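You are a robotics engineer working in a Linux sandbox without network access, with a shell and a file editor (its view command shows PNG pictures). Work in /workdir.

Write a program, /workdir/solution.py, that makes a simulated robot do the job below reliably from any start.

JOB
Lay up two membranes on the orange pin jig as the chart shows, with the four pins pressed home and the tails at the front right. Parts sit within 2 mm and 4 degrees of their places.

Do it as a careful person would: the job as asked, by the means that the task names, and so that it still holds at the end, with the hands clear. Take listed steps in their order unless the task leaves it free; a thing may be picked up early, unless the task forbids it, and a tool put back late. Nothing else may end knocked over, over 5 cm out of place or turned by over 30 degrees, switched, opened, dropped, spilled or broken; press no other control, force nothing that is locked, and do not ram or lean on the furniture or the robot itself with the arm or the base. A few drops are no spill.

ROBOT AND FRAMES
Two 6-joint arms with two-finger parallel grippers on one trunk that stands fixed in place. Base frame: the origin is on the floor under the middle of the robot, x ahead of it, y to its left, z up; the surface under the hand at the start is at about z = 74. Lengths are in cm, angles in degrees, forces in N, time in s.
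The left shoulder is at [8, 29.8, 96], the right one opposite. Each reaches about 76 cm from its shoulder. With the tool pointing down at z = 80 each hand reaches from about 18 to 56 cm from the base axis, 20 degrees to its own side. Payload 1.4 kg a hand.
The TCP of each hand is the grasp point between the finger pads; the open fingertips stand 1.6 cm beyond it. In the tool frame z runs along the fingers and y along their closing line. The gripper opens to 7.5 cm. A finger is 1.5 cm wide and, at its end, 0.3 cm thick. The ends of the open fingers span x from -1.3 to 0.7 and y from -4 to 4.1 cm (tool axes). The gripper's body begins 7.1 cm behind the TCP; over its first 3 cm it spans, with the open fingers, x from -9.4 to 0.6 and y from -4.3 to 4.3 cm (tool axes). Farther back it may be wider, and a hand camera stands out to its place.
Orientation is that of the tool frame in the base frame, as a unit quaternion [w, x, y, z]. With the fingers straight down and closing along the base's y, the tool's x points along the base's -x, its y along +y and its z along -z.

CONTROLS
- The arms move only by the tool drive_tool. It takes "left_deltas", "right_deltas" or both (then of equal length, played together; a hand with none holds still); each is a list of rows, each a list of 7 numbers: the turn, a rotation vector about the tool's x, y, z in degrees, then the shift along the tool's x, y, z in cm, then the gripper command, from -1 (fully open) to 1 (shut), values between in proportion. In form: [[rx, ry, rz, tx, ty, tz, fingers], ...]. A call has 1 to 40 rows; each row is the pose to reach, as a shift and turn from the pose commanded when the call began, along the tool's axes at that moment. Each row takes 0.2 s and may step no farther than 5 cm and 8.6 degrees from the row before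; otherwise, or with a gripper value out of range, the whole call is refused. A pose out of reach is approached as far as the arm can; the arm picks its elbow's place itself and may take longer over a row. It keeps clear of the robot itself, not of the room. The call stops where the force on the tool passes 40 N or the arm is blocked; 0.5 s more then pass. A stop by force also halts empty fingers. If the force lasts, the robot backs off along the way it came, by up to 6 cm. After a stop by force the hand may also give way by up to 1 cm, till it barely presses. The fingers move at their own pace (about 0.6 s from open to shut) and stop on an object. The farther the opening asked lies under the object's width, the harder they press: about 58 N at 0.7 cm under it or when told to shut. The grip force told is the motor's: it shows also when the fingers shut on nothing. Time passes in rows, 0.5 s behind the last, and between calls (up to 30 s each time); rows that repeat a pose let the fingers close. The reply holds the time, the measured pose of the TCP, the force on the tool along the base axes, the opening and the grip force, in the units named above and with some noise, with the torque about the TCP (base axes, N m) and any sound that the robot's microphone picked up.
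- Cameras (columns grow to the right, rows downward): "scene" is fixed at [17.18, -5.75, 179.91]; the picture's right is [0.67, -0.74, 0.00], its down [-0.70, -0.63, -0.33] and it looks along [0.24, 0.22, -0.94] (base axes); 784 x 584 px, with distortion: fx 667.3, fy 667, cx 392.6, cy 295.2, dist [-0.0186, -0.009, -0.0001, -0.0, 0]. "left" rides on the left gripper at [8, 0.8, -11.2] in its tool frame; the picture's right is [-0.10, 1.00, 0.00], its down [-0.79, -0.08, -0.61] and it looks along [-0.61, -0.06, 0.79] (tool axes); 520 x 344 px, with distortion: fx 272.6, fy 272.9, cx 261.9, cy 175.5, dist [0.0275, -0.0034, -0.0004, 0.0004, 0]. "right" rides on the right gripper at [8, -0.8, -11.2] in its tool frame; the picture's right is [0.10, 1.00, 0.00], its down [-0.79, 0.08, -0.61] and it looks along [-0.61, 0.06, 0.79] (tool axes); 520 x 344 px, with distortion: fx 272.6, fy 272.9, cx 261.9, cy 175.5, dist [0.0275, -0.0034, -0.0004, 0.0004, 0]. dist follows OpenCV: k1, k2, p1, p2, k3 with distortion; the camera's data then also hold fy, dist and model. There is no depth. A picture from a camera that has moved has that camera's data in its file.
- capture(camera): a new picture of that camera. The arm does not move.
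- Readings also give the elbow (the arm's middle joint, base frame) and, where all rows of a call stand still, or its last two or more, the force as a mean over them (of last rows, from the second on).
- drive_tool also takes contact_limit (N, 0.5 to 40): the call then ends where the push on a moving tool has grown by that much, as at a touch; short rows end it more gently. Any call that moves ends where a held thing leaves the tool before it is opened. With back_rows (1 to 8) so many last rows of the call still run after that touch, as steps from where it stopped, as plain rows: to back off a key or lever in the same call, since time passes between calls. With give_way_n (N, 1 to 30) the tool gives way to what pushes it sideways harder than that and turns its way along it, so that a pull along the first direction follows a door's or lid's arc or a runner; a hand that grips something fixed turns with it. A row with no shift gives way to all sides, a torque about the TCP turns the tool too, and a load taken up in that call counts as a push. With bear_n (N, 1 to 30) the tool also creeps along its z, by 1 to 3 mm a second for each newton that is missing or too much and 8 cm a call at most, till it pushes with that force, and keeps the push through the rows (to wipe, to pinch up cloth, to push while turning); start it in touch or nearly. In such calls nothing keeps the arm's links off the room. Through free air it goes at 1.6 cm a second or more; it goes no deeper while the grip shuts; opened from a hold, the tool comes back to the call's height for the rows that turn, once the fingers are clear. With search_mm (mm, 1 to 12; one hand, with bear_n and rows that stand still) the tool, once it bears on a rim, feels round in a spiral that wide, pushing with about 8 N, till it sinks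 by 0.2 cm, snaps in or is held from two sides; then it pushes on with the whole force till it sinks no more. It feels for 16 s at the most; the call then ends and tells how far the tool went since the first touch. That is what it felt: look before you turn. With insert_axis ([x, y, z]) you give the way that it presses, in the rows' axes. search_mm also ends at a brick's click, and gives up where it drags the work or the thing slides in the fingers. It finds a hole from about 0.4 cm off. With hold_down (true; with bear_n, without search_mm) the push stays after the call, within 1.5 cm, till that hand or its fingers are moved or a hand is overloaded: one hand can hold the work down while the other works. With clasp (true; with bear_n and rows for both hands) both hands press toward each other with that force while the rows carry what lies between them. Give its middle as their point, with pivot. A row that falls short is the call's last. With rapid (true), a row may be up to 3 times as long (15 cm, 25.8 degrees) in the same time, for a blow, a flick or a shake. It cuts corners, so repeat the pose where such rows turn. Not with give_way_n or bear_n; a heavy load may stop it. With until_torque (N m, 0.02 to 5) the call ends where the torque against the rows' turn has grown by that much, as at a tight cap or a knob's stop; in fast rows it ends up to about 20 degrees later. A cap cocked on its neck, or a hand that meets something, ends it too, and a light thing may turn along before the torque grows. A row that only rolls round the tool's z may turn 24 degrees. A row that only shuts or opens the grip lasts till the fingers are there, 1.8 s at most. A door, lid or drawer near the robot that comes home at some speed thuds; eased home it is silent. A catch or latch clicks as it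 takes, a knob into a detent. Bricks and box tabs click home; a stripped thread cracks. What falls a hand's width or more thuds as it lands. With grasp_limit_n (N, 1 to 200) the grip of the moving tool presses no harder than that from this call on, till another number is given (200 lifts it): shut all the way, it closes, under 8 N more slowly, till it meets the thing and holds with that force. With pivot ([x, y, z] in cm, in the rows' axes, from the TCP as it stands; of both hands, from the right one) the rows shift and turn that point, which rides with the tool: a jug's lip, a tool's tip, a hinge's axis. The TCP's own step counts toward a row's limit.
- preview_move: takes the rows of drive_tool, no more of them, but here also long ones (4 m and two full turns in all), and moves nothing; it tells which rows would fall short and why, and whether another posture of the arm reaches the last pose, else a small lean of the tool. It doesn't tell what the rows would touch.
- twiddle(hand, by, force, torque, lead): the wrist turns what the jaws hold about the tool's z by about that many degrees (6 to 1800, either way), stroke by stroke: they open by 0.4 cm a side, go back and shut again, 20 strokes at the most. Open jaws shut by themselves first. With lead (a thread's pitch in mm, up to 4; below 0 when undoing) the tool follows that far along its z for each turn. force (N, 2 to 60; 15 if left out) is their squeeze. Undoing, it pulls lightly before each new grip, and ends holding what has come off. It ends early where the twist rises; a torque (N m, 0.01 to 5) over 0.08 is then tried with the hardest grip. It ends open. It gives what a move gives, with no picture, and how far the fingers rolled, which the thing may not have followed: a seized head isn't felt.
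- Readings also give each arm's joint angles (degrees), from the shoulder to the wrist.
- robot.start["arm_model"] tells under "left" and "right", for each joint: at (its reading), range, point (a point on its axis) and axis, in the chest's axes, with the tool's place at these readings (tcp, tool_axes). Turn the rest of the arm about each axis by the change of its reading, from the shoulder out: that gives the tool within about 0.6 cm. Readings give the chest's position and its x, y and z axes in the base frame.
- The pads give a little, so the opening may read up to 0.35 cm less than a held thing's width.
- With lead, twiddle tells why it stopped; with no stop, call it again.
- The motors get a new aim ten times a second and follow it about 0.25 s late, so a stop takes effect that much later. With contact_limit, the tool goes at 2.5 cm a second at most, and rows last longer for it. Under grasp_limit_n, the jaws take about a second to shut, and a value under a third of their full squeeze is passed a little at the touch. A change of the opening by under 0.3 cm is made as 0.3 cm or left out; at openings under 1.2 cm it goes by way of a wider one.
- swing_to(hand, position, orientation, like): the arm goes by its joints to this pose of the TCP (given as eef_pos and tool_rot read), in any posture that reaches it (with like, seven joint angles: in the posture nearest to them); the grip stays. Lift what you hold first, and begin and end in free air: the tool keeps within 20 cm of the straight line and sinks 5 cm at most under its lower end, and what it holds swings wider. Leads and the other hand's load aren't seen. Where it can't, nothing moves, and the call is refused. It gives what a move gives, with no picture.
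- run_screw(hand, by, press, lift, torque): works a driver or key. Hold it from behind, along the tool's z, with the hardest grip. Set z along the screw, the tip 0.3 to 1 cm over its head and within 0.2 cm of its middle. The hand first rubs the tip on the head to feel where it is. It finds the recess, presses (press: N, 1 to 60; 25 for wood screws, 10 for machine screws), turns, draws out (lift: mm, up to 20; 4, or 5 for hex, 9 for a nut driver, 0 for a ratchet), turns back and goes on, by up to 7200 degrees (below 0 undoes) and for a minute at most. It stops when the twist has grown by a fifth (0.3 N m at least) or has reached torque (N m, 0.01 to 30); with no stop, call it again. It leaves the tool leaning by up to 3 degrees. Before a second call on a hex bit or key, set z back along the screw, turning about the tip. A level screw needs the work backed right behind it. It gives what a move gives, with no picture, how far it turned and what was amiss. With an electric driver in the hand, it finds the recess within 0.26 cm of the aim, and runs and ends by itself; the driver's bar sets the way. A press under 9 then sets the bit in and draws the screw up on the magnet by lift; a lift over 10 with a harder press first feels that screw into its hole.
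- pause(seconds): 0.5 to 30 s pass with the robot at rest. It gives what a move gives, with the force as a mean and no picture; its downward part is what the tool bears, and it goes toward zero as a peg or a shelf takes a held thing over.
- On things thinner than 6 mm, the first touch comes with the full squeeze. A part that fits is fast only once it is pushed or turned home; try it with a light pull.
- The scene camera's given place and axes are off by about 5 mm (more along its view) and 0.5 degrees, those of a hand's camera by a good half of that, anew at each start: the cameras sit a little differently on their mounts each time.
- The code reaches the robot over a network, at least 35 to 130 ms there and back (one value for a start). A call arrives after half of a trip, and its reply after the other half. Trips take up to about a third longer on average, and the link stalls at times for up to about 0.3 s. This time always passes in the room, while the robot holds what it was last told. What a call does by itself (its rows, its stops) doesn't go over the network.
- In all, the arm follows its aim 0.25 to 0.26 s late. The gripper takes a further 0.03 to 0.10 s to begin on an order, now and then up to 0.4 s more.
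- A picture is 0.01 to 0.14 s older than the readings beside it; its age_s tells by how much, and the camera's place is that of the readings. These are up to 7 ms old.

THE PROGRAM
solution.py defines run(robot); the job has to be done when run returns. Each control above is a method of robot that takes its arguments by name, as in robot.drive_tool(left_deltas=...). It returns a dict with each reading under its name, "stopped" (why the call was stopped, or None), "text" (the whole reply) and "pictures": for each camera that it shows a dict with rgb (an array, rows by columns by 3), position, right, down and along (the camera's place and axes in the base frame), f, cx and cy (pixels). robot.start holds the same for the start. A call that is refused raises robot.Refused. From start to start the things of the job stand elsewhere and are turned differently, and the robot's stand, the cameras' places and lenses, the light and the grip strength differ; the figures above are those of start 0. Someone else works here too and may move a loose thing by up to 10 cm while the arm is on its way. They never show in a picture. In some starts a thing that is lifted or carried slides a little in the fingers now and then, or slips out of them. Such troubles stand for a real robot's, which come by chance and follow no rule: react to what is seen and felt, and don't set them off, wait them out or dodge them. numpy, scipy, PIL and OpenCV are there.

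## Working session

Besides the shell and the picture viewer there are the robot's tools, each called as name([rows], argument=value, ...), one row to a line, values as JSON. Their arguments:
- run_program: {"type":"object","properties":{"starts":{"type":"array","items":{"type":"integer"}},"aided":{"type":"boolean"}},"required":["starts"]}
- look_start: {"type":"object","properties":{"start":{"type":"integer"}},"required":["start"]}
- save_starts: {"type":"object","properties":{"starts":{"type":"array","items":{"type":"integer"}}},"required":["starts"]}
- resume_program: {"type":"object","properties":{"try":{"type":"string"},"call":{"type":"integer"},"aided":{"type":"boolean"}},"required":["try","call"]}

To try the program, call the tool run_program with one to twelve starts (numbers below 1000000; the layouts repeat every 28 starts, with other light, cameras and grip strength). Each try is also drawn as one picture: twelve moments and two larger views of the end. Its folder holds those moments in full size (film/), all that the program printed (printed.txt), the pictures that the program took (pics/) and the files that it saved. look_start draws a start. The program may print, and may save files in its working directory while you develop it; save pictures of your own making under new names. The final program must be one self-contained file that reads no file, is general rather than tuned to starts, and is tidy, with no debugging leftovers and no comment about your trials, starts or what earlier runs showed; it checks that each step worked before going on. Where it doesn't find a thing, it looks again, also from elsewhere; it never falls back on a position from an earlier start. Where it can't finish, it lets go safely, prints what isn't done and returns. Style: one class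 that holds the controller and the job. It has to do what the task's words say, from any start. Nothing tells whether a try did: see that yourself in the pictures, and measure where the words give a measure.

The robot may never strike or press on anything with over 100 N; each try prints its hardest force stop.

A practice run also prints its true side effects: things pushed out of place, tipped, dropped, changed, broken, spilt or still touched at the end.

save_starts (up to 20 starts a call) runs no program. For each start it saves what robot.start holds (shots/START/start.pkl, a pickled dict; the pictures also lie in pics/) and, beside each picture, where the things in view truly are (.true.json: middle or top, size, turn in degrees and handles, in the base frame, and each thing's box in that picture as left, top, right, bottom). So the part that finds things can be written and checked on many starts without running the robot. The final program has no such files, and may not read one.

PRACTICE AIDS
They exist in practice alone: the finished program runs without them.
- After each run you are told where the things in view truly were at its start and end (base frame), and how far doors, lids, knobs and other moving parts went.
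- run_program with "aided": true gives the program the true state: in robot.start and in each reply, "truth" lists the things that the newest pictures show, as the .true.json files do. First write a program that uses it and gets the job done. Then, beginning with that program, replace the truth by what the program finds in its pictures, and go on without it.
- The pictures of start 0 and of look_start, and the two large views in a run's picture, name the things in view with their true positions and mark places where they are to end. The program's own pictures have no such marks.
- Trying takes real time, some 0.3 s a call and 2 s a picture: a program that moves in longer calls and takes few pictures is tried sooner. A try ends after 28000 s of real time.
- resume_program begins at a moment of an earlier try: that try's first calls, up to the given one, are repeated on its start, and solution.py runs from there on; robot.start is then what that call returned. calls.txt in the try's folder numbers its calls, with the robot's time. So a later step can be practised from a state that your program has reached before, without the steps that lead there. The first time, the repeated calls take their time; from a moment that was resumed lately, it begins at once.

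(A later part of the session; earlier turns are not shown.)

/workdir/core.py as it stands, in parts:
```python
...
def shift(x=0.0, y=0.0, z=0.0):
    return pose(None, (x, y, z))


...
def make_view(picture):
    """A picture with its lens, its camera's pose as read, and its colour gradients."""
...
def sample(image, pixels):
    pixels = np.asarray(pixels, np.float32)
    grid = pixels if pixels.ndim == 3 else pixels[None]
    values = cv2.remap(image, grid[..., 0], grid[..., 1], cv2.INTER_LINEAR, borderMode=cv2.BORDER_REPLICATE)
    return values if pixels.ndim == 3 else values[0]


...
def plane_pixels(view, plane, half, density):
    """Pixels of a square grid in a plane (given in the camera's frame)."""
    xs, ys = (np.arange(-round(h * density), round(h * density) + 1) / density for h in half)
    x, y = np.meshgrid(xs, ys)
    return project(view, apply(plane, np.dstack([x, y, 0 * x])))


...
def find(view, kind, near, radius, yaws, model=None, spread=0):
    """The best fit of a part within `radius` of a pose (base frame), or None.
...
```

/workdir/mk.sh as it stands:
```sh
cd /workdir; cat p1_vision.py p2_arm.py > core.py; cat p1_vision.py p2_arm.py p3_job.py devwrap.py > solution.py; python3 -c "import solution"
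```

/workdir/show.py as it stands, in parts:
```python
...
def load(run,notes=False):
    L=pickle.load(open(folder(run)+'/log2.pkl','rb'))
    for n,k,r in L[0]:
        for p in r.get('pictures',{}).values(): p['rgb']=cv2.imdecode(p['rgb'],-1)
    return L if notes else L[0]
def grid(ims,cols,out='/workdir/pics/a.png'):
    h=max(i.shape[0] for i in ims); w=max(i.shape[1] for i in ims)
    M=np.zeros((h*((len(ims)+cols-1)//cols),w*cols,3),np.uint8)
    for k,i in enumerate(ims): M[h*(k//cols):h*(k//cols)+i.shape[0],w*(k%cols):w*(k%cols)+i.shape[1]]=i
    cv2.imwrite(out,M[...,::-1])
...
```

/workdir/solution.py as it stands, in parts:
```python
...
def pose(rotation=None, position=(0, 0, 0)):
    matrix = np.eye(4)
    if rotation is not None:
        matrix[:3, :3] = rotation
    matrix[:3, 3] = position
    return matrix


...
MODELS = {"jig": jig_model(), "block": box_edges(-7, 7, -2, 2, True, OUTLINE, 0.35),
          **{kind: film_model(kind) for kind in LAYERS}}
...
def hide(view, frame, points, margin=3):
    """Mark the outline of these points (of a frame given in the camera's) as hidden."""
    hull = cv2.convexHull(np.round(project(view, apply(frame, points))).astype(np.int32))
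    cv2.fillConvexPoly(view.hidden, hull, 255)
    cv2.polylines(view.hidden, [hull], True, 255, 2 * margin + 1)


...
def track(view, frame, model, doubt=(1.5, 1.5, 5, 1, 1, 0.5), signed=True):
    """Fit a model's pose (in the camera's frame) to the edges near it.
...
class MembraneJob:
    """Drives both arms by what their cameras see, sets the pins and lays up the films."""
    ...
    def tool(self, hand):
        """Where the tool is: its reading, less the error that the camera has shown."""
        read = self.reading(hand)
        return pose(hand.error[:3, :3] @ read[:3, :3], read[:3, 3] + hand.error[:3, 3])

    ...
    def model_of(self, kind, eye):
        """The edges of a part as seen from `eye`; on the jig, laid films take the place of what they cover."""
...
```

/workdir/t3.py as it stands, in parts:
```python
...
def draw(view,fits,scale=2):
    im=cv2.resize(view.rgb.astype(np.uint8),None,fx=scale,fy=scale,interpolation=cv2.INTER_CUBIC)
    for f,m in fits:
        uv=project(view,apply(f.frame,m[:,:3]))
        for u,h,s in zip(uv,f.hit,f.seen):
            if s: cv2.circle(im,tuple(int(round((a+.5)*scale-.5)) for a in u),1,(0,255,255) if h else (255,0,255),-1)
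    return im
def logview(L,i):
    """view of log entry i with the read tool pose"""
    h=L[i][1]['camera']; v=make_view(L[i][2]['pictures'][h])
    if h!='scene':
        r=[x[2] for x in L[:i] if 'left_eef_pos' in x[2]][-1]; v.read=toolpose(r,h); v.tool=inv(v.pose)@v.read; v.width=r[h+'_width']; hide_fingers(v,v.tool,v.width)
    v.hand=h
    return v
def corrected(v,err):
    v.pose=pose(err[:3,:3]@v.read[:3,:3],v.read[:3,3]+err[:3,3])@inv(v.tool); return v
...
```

```bash
cd /workdir; grep "RESULT\|TIPS\|SHUT\|slipped\|failed\|#\|Error" runs/029_start12/out.txt | cut -c1-150 | head -80
```

```text
  TIPS [-0.06 -3.59  0.05 -0.01  3.41  0.05] [1.6, -1.3, 7.2]
  SHUT 4 10 0 5.54 [1.4, -1.7, 7.3] 8.2
  RESULT left 4 10 0 held [0.03 0.04]
  TIPS [ 0.01 -3.55  0.03  0.08  3.45  0.05] [0.3, -1.8, 10.7]
  SHUT 8 10 0 5.54 [0.5, -0.7, 10.2] 8.9
  RESULT left 8 10 0 held [0.01 0.03]
  TIPS [-0.01 -3.56  0.04  0.03  3.44  0.07] [4.6, -2.9, 16.7]
  SHUT 14 10 0 5.53 [-4.0, 3.1, 15.0] 13.6
  RESULT left 14 10 0 held [-0.    0.03]
  TIPS [-0.03 -3.49  0.04 -0.    3.51  0.05] [5.7, -4.1, 12.0]
  SHUT 8 20 0 5.51 [-3.6, 3.1, 11.6] 15.9
  RESULT left 8 20 0 held [0.   0.04]
  TIPS [-0.01 -3.48  0.05  0.05  3.52  0.05] [5.0, -4.1, 10.9]
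  SHUT 8 5 0 5.54 [3.7, -3.9, 10.4] 8.2
  RESULT left 8 5 0 held [0.02 0.03]
  TIPS [-0.13 -3.53  0.23 -0.12  3.47  0.22] [0.5, 0.7, 10.6]
  SHUT 8 10 20 5.53 [-1.5, 1.9, 10.9] 11.9
  RESULT left 8 10 20 held [0.21 0.24]
  TIPS [-0.01  3.61  0.32  0.04 -3.39  0.35] [-2.9, 3.7, 11.3]
  SHUT 8 10 -20 5.53 [-2.2, 1.4, 11.2] 10.9
  RESULT left 8 10 -20 held [0.34 0.33]
  TIPS [-0.02 -3.6   0.1   0.02  3.4   0.07] [0.9, -1.4, 7.6]
  SHUT 4 10 0 5.54 [4.5, -2.7, 7.4] 9.8
  RESULT left 4 10 0 held [0.01 0.03]
  TIPS [-0.01 -3.51  0.02  0.03  3.49  0.05] [5.5, -3.3, 10.1]
  SHUT 8 10 0 5.53 [-6.1, 3.8, 10.2] 11.9
  RESULT left 8 10 0 held [0.02 0.04]
  TIPS [ 0.03 -3.53  0.01  0.02  3.47  0.02] [-2.5, 0.6, 8.4]
  SHUT 4 10 0 5.54 [-3.6, 1.5, 8.0] 7.6
   # 233 drive_tool ['stopped in row 3 (right hand): the held thing left the tool; the commanded pose is now the measured one']
233 slipped clear 3.17 [ 39.5  -47.6   78.08]
  RESULT right 4 10 0 lost None
  TIPS [ 0.15 -3.52  0.03  0.18  3.48  0.02] [0.5, -1.6, 11.0]
  SHUT 8 10 0 5.53 [-0.3, 0.2, 11.8] 13.7
  RESULT right 8 10 0 held [-0.04 -0.02]
  TIPS [ 0.09 -3.52  0.04  0.12  3.48  0.  ] [-0.3, -0.9, 15.6]
  SHUT 14 10 0 5.53 [-2.4, -0.7, 16.1] 11.9
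  RESULT right 14 10 0 held [-0.03 -0.04]
  TIPS [ 0.09 -3.52  0.03  0.14  3.48  0.05] [-1.0, -0.7, 10.7]
  SHUT 8 20 0 5.51 [1.4, -1.3, 9.9] 16.6
  RESULT right 8 20 0 held [-0.03 -0.02]
  TIPS [ 0.13 -3.56  0.03  0.14  3.44  0.04] [0.1, -0.6, 11.7]
  SHUT 8 5 0 5.54 [-1.7, 0.4, 10.6] 8.4
  RESULT right 8 5 0 held [-0.07 -0.02]
  TIPS [-0.   -3.56  0.22  0.01  3.44  0.19] [-1.6, -0.1, 10.8]
  SHUT 8 10 20 5.54 [3.7, -0.6, 11.5] 7.6
  RESULT right 8 10 20 held [0.22 0.15]
   # 344 drive_tool ['the right forearm leant on something, up to 46 N', 'hardest press of base, trunk or arm so far: 45 N', 'stopped in row 16 (right
   # 345 drive_tool ['the right forearm leant on something, up to 46 N', 'hardest press of base, trunk or arm so far: 46 N', 'stopped in row 2 (right 
   # 346 drive_tool ['the right forearm leant on something, up to 54 N', 'hardest press of base, trunk or arm so far: 53 N', 'stopped in row 2 (right 
   # 348 drive_tool ['the right forearm leant on something, up to 45 N', 'hardest press of base, trunk or arm so far: 53 N', 'stopped in row 4 (right 
   # 350 drive_tool ['the right forearm leant on something, up to 46 N', 'hardest press of base, trunk or arm so far: 53 N', 'stopped in row 3 (right 
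   # 352 drive_tool ['the right forearm leant on something, up to 45 N', 'hardest press of base, trunk or arm so far: 53 N', 'stopped in row 4 (right 
   # 354 drive_tool ['the right forearm leant on something, up to 46 N', 'hardest press of base, trunk or arm so far: 53 N', 'stopped in row 4 (right 
   # 356 drive_tool ['the right forearm leant on something, up to 47 N', 'hardest press of base, trunk or arm so far: 53 N', 'stopped in row 2 (right 
   # 357 drive_tool ['the right forearm leant on something, up to 44 N', 'hardest press of base, trunk or arm so far: 53 N', 'stopped in row 2 (right 
   # 359 drive_tool ['the right forearm leant on something, up to 45 N', 'hardest press of base, trunk or arm so far: 53 N', 'stopped in row 4 (right 
   # 361 drive_tool ['the right forearm leant on something, up to 45 N', 'hardest press of base, trunk or arm so far: 53 N', 'stopped in row 3 (right 
   # 363 drive_tool ['the right forearm leant on something, up to 44 N', 'hardest press of base, trunk or arm so far: 53 N', 'stopped in row 3 (right 
   # 365 drive_tool ['the right forearm leant on something, up to 17 N', 'hardest press of base, trunk or arm so far: 53 N']
   # 367 drive_tool ['hardest press of base, trunk or arm so far: 53 N']
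   # 369 drive_tool ['hardest press of base, trunk or arm so far: 53 N']
   # 371 drive_tool ['hardest press of base, trunk or arm so far: 53 N']
   # 373 drive_tool ['hardest press of base, trunk or arm so far: 53 N']
  TIPS [ 0.02 -3.52  0.03  0.06  3.48  0.03] [-2.4, 1.7, 7.6]
   # 375 drive_tool ['hardest press of base, trunk or arm so far: 53 N']
  SHUT 4 10 0 5.53 [-0.5, 0.1, 7.3] 11.5
   # 376 drive_tool ['hardest press of base, trunk or arm so far: 53 N']
   # 377 drive_tool ['hardest press of base, trunk or arm so far: 53 N']
   # 378 drive_tool ['hardest press of base, trunk or arm so far: 53 N']
  RESULT right 4 10 0 held [-0.03 -0.03]
   # 380 drive_tool ['hardest press of base, trunk or arm so far: 53 N']
   # 381 drive_tool ['hardest press of base, trunk or arm so far: 53 N']
   # 382 drive_tool ['hardest press of base, trunk or arm so far: 53 N']
   # 383 drive_tool ['hardest press of base, trunk or arm so far: 53 N']
   # 384 drive_tool ['hardest press of base, trunk or arm so far: 53 N']
   # 385 drive_tool ['hardest press of base, trunk or arm so far: 53 N']
   # 387 drive_tool ['hardest press of base, trunk or arm so far: 53 N']
   # 389 drive_tool ['hardest press of base, trunk or arm so far: 53 N']
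   # 391 drive_tool ['hardest press of base, trunk or arm so far: 53 N']
```

```bash
cd /workdir; grep -l "leant" runs/*/out.txt; grep -c "would meet" runs/*/out.txt | grep -v ":0"; python3 - <<'E'
from show import *
L=load('29_12')
for i in (343,344,346): print({k:v for k,v in L[i][2].items() if k.startswith('right')})
print(L[344][2]['text'][:900])
import json
print(json.load(open(glob.glob('shots/12/pics/*scene*.true.json')[0])))
E
```

```text
runs/029_start12/out.txt
runs/011_start8/out.txt:12
runs/028_start12/out.txt:2
{}
{'right_eef_pos': [41.23, -45.79, 86.06], 'right_tool_rot': [-0.091, 0.711, 0.686, 0.126], 'right_force': [-0.3, 7.3, 8.1], 'right_wrist_torque': [0.09, 0.04, -0.03], 'right_width': 7.2, 'right_gripper_force': 0.1, 'right_joint angles': [-36.1, 41.4, 0.0, 80.6, 66.1, 74.0, 54.7], 'right_elbow': [21.69, -41.49, 115.81], "right joints allow a turn about the tool's z of": [60.0, -180.0]}
{'right_eef_pos': [41.21, -45.69, 86.31], 'right_tool_rot': [-0.101, 0.72, 0.675, 0.125], 'right_force': [-5.7, 12.4, 9.7], 'right_wrist_torque': [0.07, 0.17, 0.04], 'right_width': 6.89, 'right_gripper_force': 0.1, 'right_joint angles': [-36.2, 41.9, 0.0, 79.6, 67.6, 73.8, 56.1], 'right_elbow': [21.8, -41.61, 115.71], "right joints allow a turn about the tool's z of": [60.0, -180.0]}
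t: 453.5
left_eef_pos: [26.21, 46.17, 98.28]
left_tool_rot: [-0.013, 0.006, 1.0, -0.012]
left_force: [0.1, 0.2, -0.3]
left_wrist_torque: [0.0, -0.05, 0.01]
left_width: 7.04
left_gripper_force: 0.0
left_joint angles: [-33.4, 6.6, 0.0, 97.2, 78.2, 89.7, -34.1]
left_elbow: [10.2, 32.81, 122.2]
right_eef_pos: [41.23, -45.79, 86.06]
right_tool_rot: [-0.091, 0.711, 0.686, 0.126]
right_force: [-0.3, 7.3, 8.1]
right_wrist_torque: [0.09, 0.04, -0.03]
right_width: 7.2
right_gripper_force: 0.1
right_joint angles: [-36.1, 41.4, 0.0, 80.6, 66.1, 74.0, 54.7]
right_elbow: [21.69, -41.49, 115.81]
right joints allow a turn about the tool's z of: [60.0, -180.0]
the right forearm leant on something, up to 46 N
chest position: [-0.02, 0.05, 95.99]
chest axes: [[1.0, -0.0001, 0.0003], [0.0001, 1.0, -0.0005], [-0.0003, 0.0005, 1.0]]
hardest press of base, trunk or arm so far: 45 N
stops so far: 1
stopped in r
{'time_s': 0.0, 'things': [{'name': 'pin jig', 'centre': [48.5, 4.0, 74.6], 'size': [26.0, 17.6, 1.2], 'yaw': -90.0, 'tilt': 0, 'foot_top_z': [74.0, 75.2], 'box': [265, 221, 458, 359]}, {'name': 'clear keypad film', 'centre': [32.8, 30.9, 76.0], 'size': [21.8, 5.6, 0.1], 'yaw': -91.0, 'tilt': 0, 'foot_top_z': [76.0, 76.1], 'box': [200, 444, 323, 550]}, {'name': 'green keypad film', 'centre': [41.8, 30.8, 76.0], 'size': [21.8, 5.6, 0.1], 'yaw': -91.0, 'tilt': 0, 'foot_top_z': [76.0, 76.1], 'box': [169, 395, 311, 497]}, {'name': 'white spacer film', 'centre': [50.8, 32.6, 76.0], 'size': [18.0, 5.6, 0.1], 'yaw': -91.0, 'tilt': 0, 'foot_top_z': [76.0, 76.1], 'box': [140, 349, 258, 446]}, {'name': 'white spacer film', 'centre': [34.7, -25.1, 76.0], 'size': [18.0, 5.6, 0.1], 'yaw': -100.0, 'tilt': 0, 'foot_top_z': [76.0, 76.1], 'box': [501, 230, 612, 303]}, {'name': 'clear keypad film', 'centre':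 [43.3, -28.5, 76.0], 'size': [21.8, 5.6, 0.1], 'yaw': -100.0, 'tilt': 0, 'foot_top_z': [76.0, 76.1], 'box': [474, 203, 575, 257]}, {'name': 'green keypad film', 'centre': [52.1, -30.1, 76.0], 'size': [21.8, 5.6, 0.1], 'yaw': -100.0, 'tilt': 0, 'foot_top_z': [76.0, 76.1], 'box': [448, 152, 524, 212]}, {'name': 'register pin', 'centre': [31.5, 7.1, 75.7], 'size': [0.8, 0.8, 3.0], 'yaw': -94.0, 'tilt': 0, 'foot_top_z': [74.2, 77.2], 'box': [407, 395, 412, 403]}, {'name': 'register pin', 'centre': [31.3, 3.7, 75.7], 'size': [0.8, 0.8, 3.0], 'yaw': -94.0, 'tilt': 0, 'foot_top_z': [74.2, 77.2], 'box': [425, 384, 431, 391]}, {'name': 'register pin', 'centre': [31.1, 0.3, 75.7], 'size': [0.8, 0.8, 3.0], 'yaw': -94.0, 'tilt': 0, 'foot_top_z': [74.2, 77.2], 'box': [443, 371, 450, 380]}, {'name': 'register pin', 'centre': [30.9, -3.1, 75.7], 'size': [0.8, 0.8, 3.0], 'yaw': -94.0, 'tilt': 0, 'foot_top_z': [74.2, 77.2], 'box': [462, 360, 468, 367]}, {'name': 'film rest', 'centre': [43.6, -26.7, 75.0], 'size': [15.0, 23.0, 2.0], 'yaw': -100.0, 'tilt': 0, 'foot_top_z': [74.0, 76.0], 'box': [456, 162, 602, 302]}, {'name': 'pin block', 'centre': [31.2, 2.0, 74.6], 'size': [14.0, 4.0, 1.2], 'yaw': -94.0, 'tilt': 0, 'foot_top_z': [74.0, 75.2], 'box': [395, 348, 482, 417]}, {'name': 'film rest', 'centre': [41.8, 32.7, 75.0], 'size': [15.0, 23.0, 2.0], 'yaw': -91.0, 'tilt': 0, 'foot_top_z': [74.0, 76.0], 'box': [154, 358, 316, 542]}, {'name': 'lay-up chart', 'centre': [71.3, 14.8, 87.3], 'size': [42.0, 19.3, 26.5], 'yaw': -87.0, 'tilt': 0, 'foot_top_z': [74.0, 100.5], 'box': [27, 47, 364, 359]}]}
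```

View /workdir/runs/029_start12/film.png

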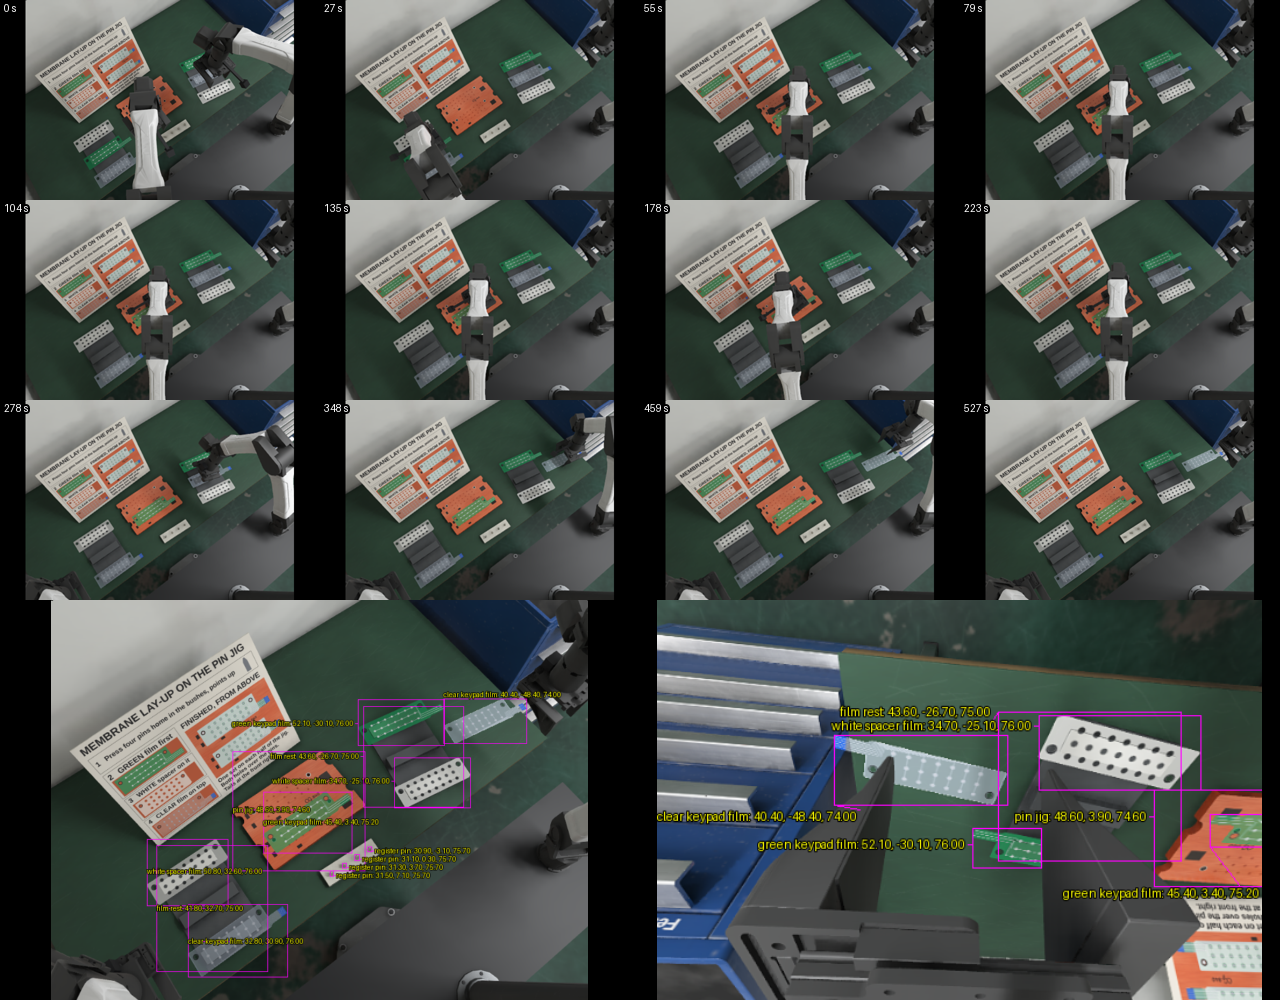

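```bash
cd /workdir; cat t3.py | head -50; cat > t21.py <<'E'
from core import *
from show import load,grid
L,N=load('27_19',True)
ims=[]
for n in N:
    if n[1]=='measure' and L[n[0]][0]=='capture':
        pic=L[n[0]][2]['pictures']; 
        if 'left' not in pic: continue
        parts=n[3]; 
        w=[f for k,f in parts if k=='clear' and f[1,3]>25]
        if not w or any(k=='white' and f[1,3]>25 for k,f in parts): continue
        v=make_view(pic['left'])
        fit=find(v,'clear',w[0],(8,8),np.arange(-20,21,4.),spread=5)
        if not fit or fit.fit<.9: continue
        print(n[0],fit.fit)
        for z in (0,-1.4):
            px=plane_pixels(v,fit.frame@shift(0,6,z),(11,12),30); im=sample(v.rgb,px); im=np.clip(im*1.8,0,255).astype(np.uint8).copy()
            for x in range(-11,12): cv2.line(im,(330+30*x,0),(330+30*x,720),(255,255,0),1) if x in(-7,-6,6,7) else None
            for y in (-2,-1,1,2,7,8,10,11): cv2.line(im,(0,360+30*(y-6)),(660,360+30*(y-6)),(255,0,0),1)
            ims.append(im)
        break
grid(ims,2)
E
python3 t21.py
```

```text
import sys,time,json,pickle
from core import *
from PIL import Image
np.set_printoptions(precision=2,suppress=True,linewidth=200)
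NAMES={'pin jig':'jig','pin block':'block','green keypad film':'green','white spacer film':'white','clear keypad film':'clear'}
def truth(s):
    T={}
    for c in ['scene','left','right']:
        for t in json.load(open(f'shots/{s}/pics/000_{c}.true.json'))['things']:
            if t['name'] in NAMES: T[(t['name'],tuple(t['centre']))]=t
    return [(NAMES[t['name']],tpose(t)) for t in T.values()]
def tpose(t):
    k=NAMES[t['name']]; W=level(*t['centre'][:2],t['foot_top_z'][1]-(.05 if k in LAYERS else 0),t['yaw'])
    return W@shift(-1.9) if k in('green','clear') else W
def toolpose(r,h):
    q=r[h+'_tool_rot']; return pose(Rotation.from_quat(list(q[1:])+[q[0]]).as_matrix(),r[h+'_eef_pos'])
def draw(view,fits,scale=2):
    im=cv2.resize(view.rgb.astype(np.uint8),None,fx=scale,fy=scale,interpolation=cv2.INTER_CUBIC)
    for f,m in fits:
        uv=project(view,apply(f.frame,m[:,:3]))
        for u,h,s in zip(uv,f.hit,f.seen):
            if s: cv2.circle(im,tuple(int(round((a+.5)*scale-.5)) for a in u),1,(0,255,255) if h else (255,0,255),-1)
    return im
def logview(L,i):
    """view of log entry i with the read tool pose"""
    h=L[i][1]['camera']; v=make_view(L[i][2]['pictures'][h])
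    if h!='scene':
        r=[x[2] for x in L[:i] if 'left_eef_pos' in x[2]][-1]; v.read=toolpose(r,h); v.tool=inv(v.pose)@v.read; v.width=r[h+'_width']; hide_fingers(v,v.tool,v.width)
    v.hand=h
    return v
def corrected(v,err):
    v.pose=pose(err[:3,:3]@v.read[:3,:3],v.read[:3,3]+err[:3,3])@inv(v.tool); return v
if __name__=='__main__':
  for s in range(0,28):
    d=pickle.load(open(f'shots/{s}/start.pkl','rb')); T=truth(s)
    for h in ['left','right']:
        v=make_view(d['pictures'][h]); hide_fingers(v,inv(v.pose)@toolpose(d,h),7.5)
        for k,W in T:
            M=inv(v.pose)@W; m=MODELS[k]
            vis=in_sight(v,project(v,apply(M,m[:,:3]))).mean()
            if vis<.7 or k not in('jig','green'): continue
            t=time.time(); c=[]
            for a in(-3,0,3):
              for b in (-3,0,3):
                C=v.pose.copy(); C[:3,:3]=turn(a,b)[:3,:3]@C[:3,:3]
                c+=search(v,inv(C)@W,m,(5,5),np.arange(-9,10,3.),2)
            c.sort(key=lambda x:-x[0]); fs=[f for f in (track(v,M,m) for _,M in c[:5]) if f]
            f=max(fs,key=lambda f:f.score); C=W@inv(f.frame)
            E=C@inv(v.pose); tp=toolpose(d,h)[:3,3]
            print(s,h[0],k,'%.2f %.2f'%(c[0][0],f.fit),np.array(f.share),'tcp',apply(E,tp)-tp,'rot',rotation_vector(E),'%.1fs'%(time.time()-t))
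265 0.995
```

View /workdir/pics/a.png

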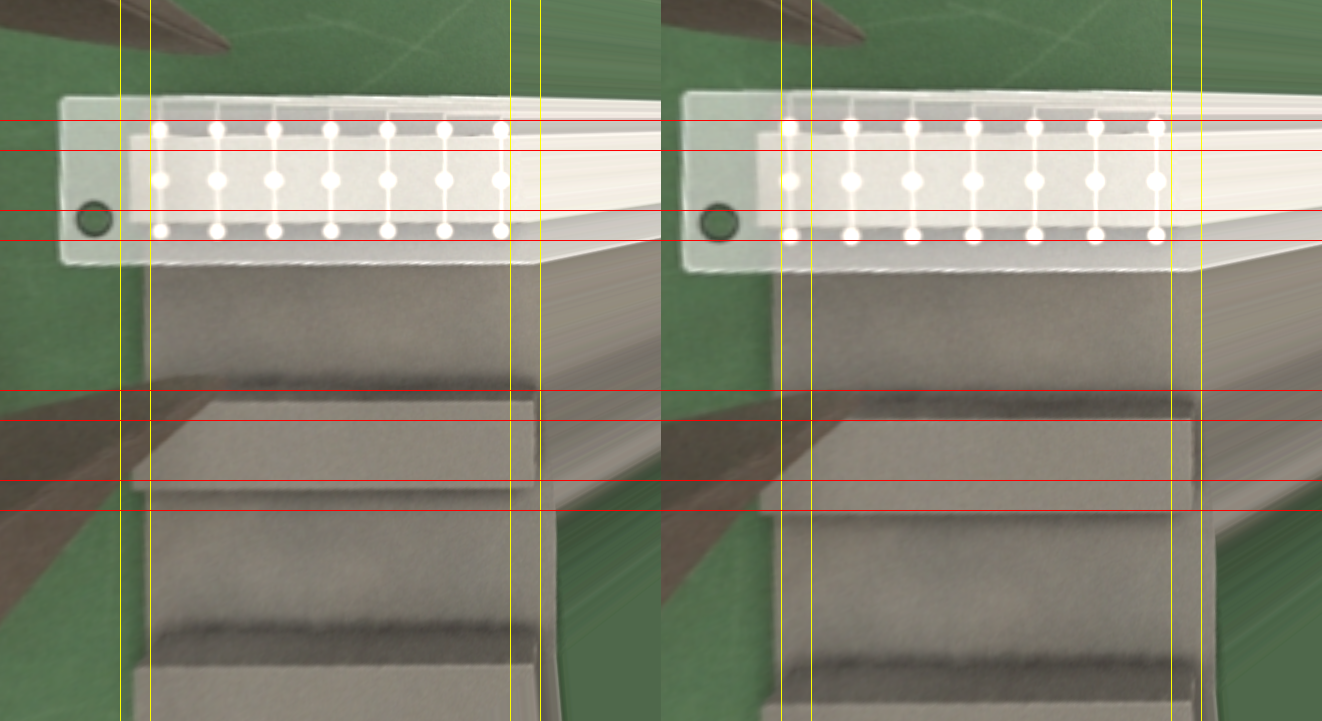

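```bash
cd /workdir; awk '($1>=226 && $1<=240)' runs/029_start12/out.txt | cut -c1-170; for a in "020_start12 182" "020_start6 204"; do set -- $a; echo == $1; awk -v n=$2 '($1>=n-4 && $1<=n+8) || ($1=="#" && $2==n)' runs/$1/out.txt | cut -c1-170 | head -8; done; python3 - <<'E'
from show import *
for r,i in (('29_12',233),('27_15',151),('23_1',221),('23_7',212),('23_7',280),('20_12',182),('20_6',204),('27_12',22),('23_3',129)):
    try: L=load(r)
    except Exception as e: print(r,e); continue
    h='left' if 'left_deltas' in L[i][1] else 'right'
    print(r,[(j,L[j][2]['t'],L[j][2][h+'_eef_pos'],L[j][2][h+'_width']) for j in range(i-4,i+1) if L[j][0]=='drive_tool'])
    k=next(j for j in range(i,len(L)) if L[j][0]=='capture')
E
```

```text
227 measure right clear fit 1.00 n 211 [1. 1. 1. 0.] tilt 0.2 d [0. 0. 0.] moved [ 0.05 -0.02 -0.04] -0.1 at [ 39.51 -47.82  73.98] -100
229 measure right clear fit 1.00 n 205 [1. 1. 1. 0.] tilt 0.2 d [0. 0. 0.] moved [-0.05  0.08 -0.05] 0.2 at [ 39.6  -47.79  73.93] -100
229 approached 2 -0.02 0.04 [0.23 0.1  0.01] False [-0.5, -0.6, 1.8]
231 measure right clear fit 1.00 n 204 [1. 1. 1. 0.] tilt 0.5 d [0. 0. 0.] moved [-0.02 -0.02 -0.03] 0.1 at [ 39.58 -47.76  73.9 ] -100
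233 slipped clear 3.17 [ 39.5  -47.6   78.08]
236 measure right clear fit 0.97 n 236 [0.92 1.   1.   0.  ] tilt 0.8 d [0. 0. 0.] moved [-0.13  0.25 -1.16] -0.1 at [ 39.72 -47.76  74.04] -100
238 measure right clear fit 1.00 n 203 [1. 1. 1. 0.] tilt 0.7 d [0. 0. 0.] moved [-0.02 -0.34 -0.03] -0.4 at [ 39.39 -47.67  74.01] -101
240 measure right clear fit 1.00 n 210 [0.99 1.   1.   0.  ] tilt 0.4 d [0. 0. 0.] moved [ 0.    0.04 -0.06] -0.0 at [ 39.44 -47.68  73.95] -101
== 020_start12
179 load green fit 1.00 [1. 1. 1. 0.] [-0.01  0.15  0.02] [ 0.45 -0.02 -0.94]
   # 182 drive_tool ['stopped in row 5 (left hand): the held thing left the tool; the commanded pose is now the measured one']
== 020_start6
   # 204 drive_tool ['stopped in row 9 (left hand): the held thing left the tool; the commanded pose is now the measured one']
29_12 [(230, 301.6, [40.35, -46.75, 75.51], 7.16), (232, 305.3, [40.21, -46.46, 75.48], 5.54), (233, 308.0, [40.29, -46.57, 78.07], 3.17)]
27_15 [(148, 175.8, [56.71, -21.44, 76.97], 5.54), (150, 176.9, [56.47, -21.35, 78.69], 5.54), (151, 178.4, [56.45, -21.34, 80.63], 4.21)]
23_1 [(217, 286.1, [55.58, 35.67, 76.74], 5.5), (219, 287.2, [55.45, 35.59, 78.35], 5.5), (220, 288.3, [55.39, 35.6, 83.49], 5.57), (221, 289.3, [53.55, 35.58, 83.8], 3.96)]
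23_7 [(208, 237.6, [52.53, 38.12, 76.67], 7.06), (210, 240.3, [52.46, 38.22, 76.45], 5.56), (212, 241.9, [52.43, 38.14, 78.34], 4.82)]
23_7 [(277, 317.7, [36.43, 47.08, 78.51], 5.57), (278, 322.4, [36.47, 47.1, 78.53], 5.57), (279, 323.4, [36.4, 46.91, 83.76], 5.61), (280, 325.3, [37.46, 44.38, 83.79], 2.39)]
20_12 [(178, 234.9, [42.26, 35.85, 77.52], 5.51), (180, 236.2, [42.18, 35.79, 79.35], 5.53), (181, 237.2, [42.18, 35.81, 83.98], 5.53), (182, 239.3, [44.9, 21.97, 84.07], 3.64)]
20_6 [(200, 265.4, [51.05, 46.46, 79.12], 5.55), (201, 269.8, [51.08, 46.47, 79.15], 5.55), (202, 270.8, [51.19, 46.44, 83.96], 5.55), (203, 272.1, [42.38, 46.54, 84.07], 5.55), (204, 275.0, [42.47, 19.68, 84.12], 3.3)]
27_12 [(18, 31.4, [31.15, 6.98, 76.85], 0.65), (20, 33.0, [31.04, 7.01, 79.05], 0.65), (21, 33.8, [31.06, 6.94, 81.35], 0.65), (22, 36.5, [53.74, 13.52, 81.69], 0.0)]
23_3 [(126, 158.3, [29.13, 15.45, 77.6], 0.65), (128, 159.9, [29.27, 15.4, 79.99], 0.65), (129, 160.9, [29.33, 15.28, 83.78], 0.0)]
```

```bash
cd /workdir; sh mk.sh; cat > t22.py <<'E'
from solution import *
from show import load,grid
from t3 import logview,corrected,draw
L,N=load('27_6',True); ims=[]
for k,n in enumerate(N):
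    if n[1]=='measure' and n[0] in (183,187,189,197,203,402,432,436,462,466,470):
        v=logview(L,n[0]); h=0 if v.hand=='left' else 1
        v.tool=n[5][h]; corrected(v,n[2][h][0]); ld=n[2][h][1]
        if not ld: continue
        hide(v,v.tool@ld[1],MODELS[ld[0]][:,:3])
        J=[f for kk,f in n[3] if kk=='jig'][0]
        job=MembraneJob.__new__(MembraneJob); job.stacks=n[4]; job.seat=None
        m=job.model_of('jig',None); out=[]
        for dx in (-1.9,0,1.9):
            f=track(v,inv(v.pose)@J@shift(dx),m,(1.5,1.5,8,2,2,.6)); f=track(v,f.frame,m,(1.5,1.5,8,2,2,.6)); out.append('%.0f (%.2f, %.2f)'%(f.score,f.fit,(inv(J)@v.pose@f.frame)[0,3]))
            if n[0]==189 and dx<=0: ims.append(draw(v,[(f,m)],1.5))
        print(n[0],ld[0],out)
grid(ims,2)
E
python3 t22.py
```

```text
183 white ['104 (0.82, -1.84)', '139 (0.86, 0.07)', '83 (0.78, 1.95)']
187 white ['136 (0.90, -1.93)', '139 (0.88, -0.03)', '107 (0.84, 1.86)']
189 white ['126 (0.89, -1.93)', '115 (0.86, -0.03)', '88 (0.82, 1.86)']
197 white ['126 (0.88, -1.87)', '110 (0.85, 0.03)', '82 (0.81, 1.91)']
203 white ['112 (0.85, -1.94)', '109 (0.85, -0.04)', '69 (0.78, 1.85)']
```

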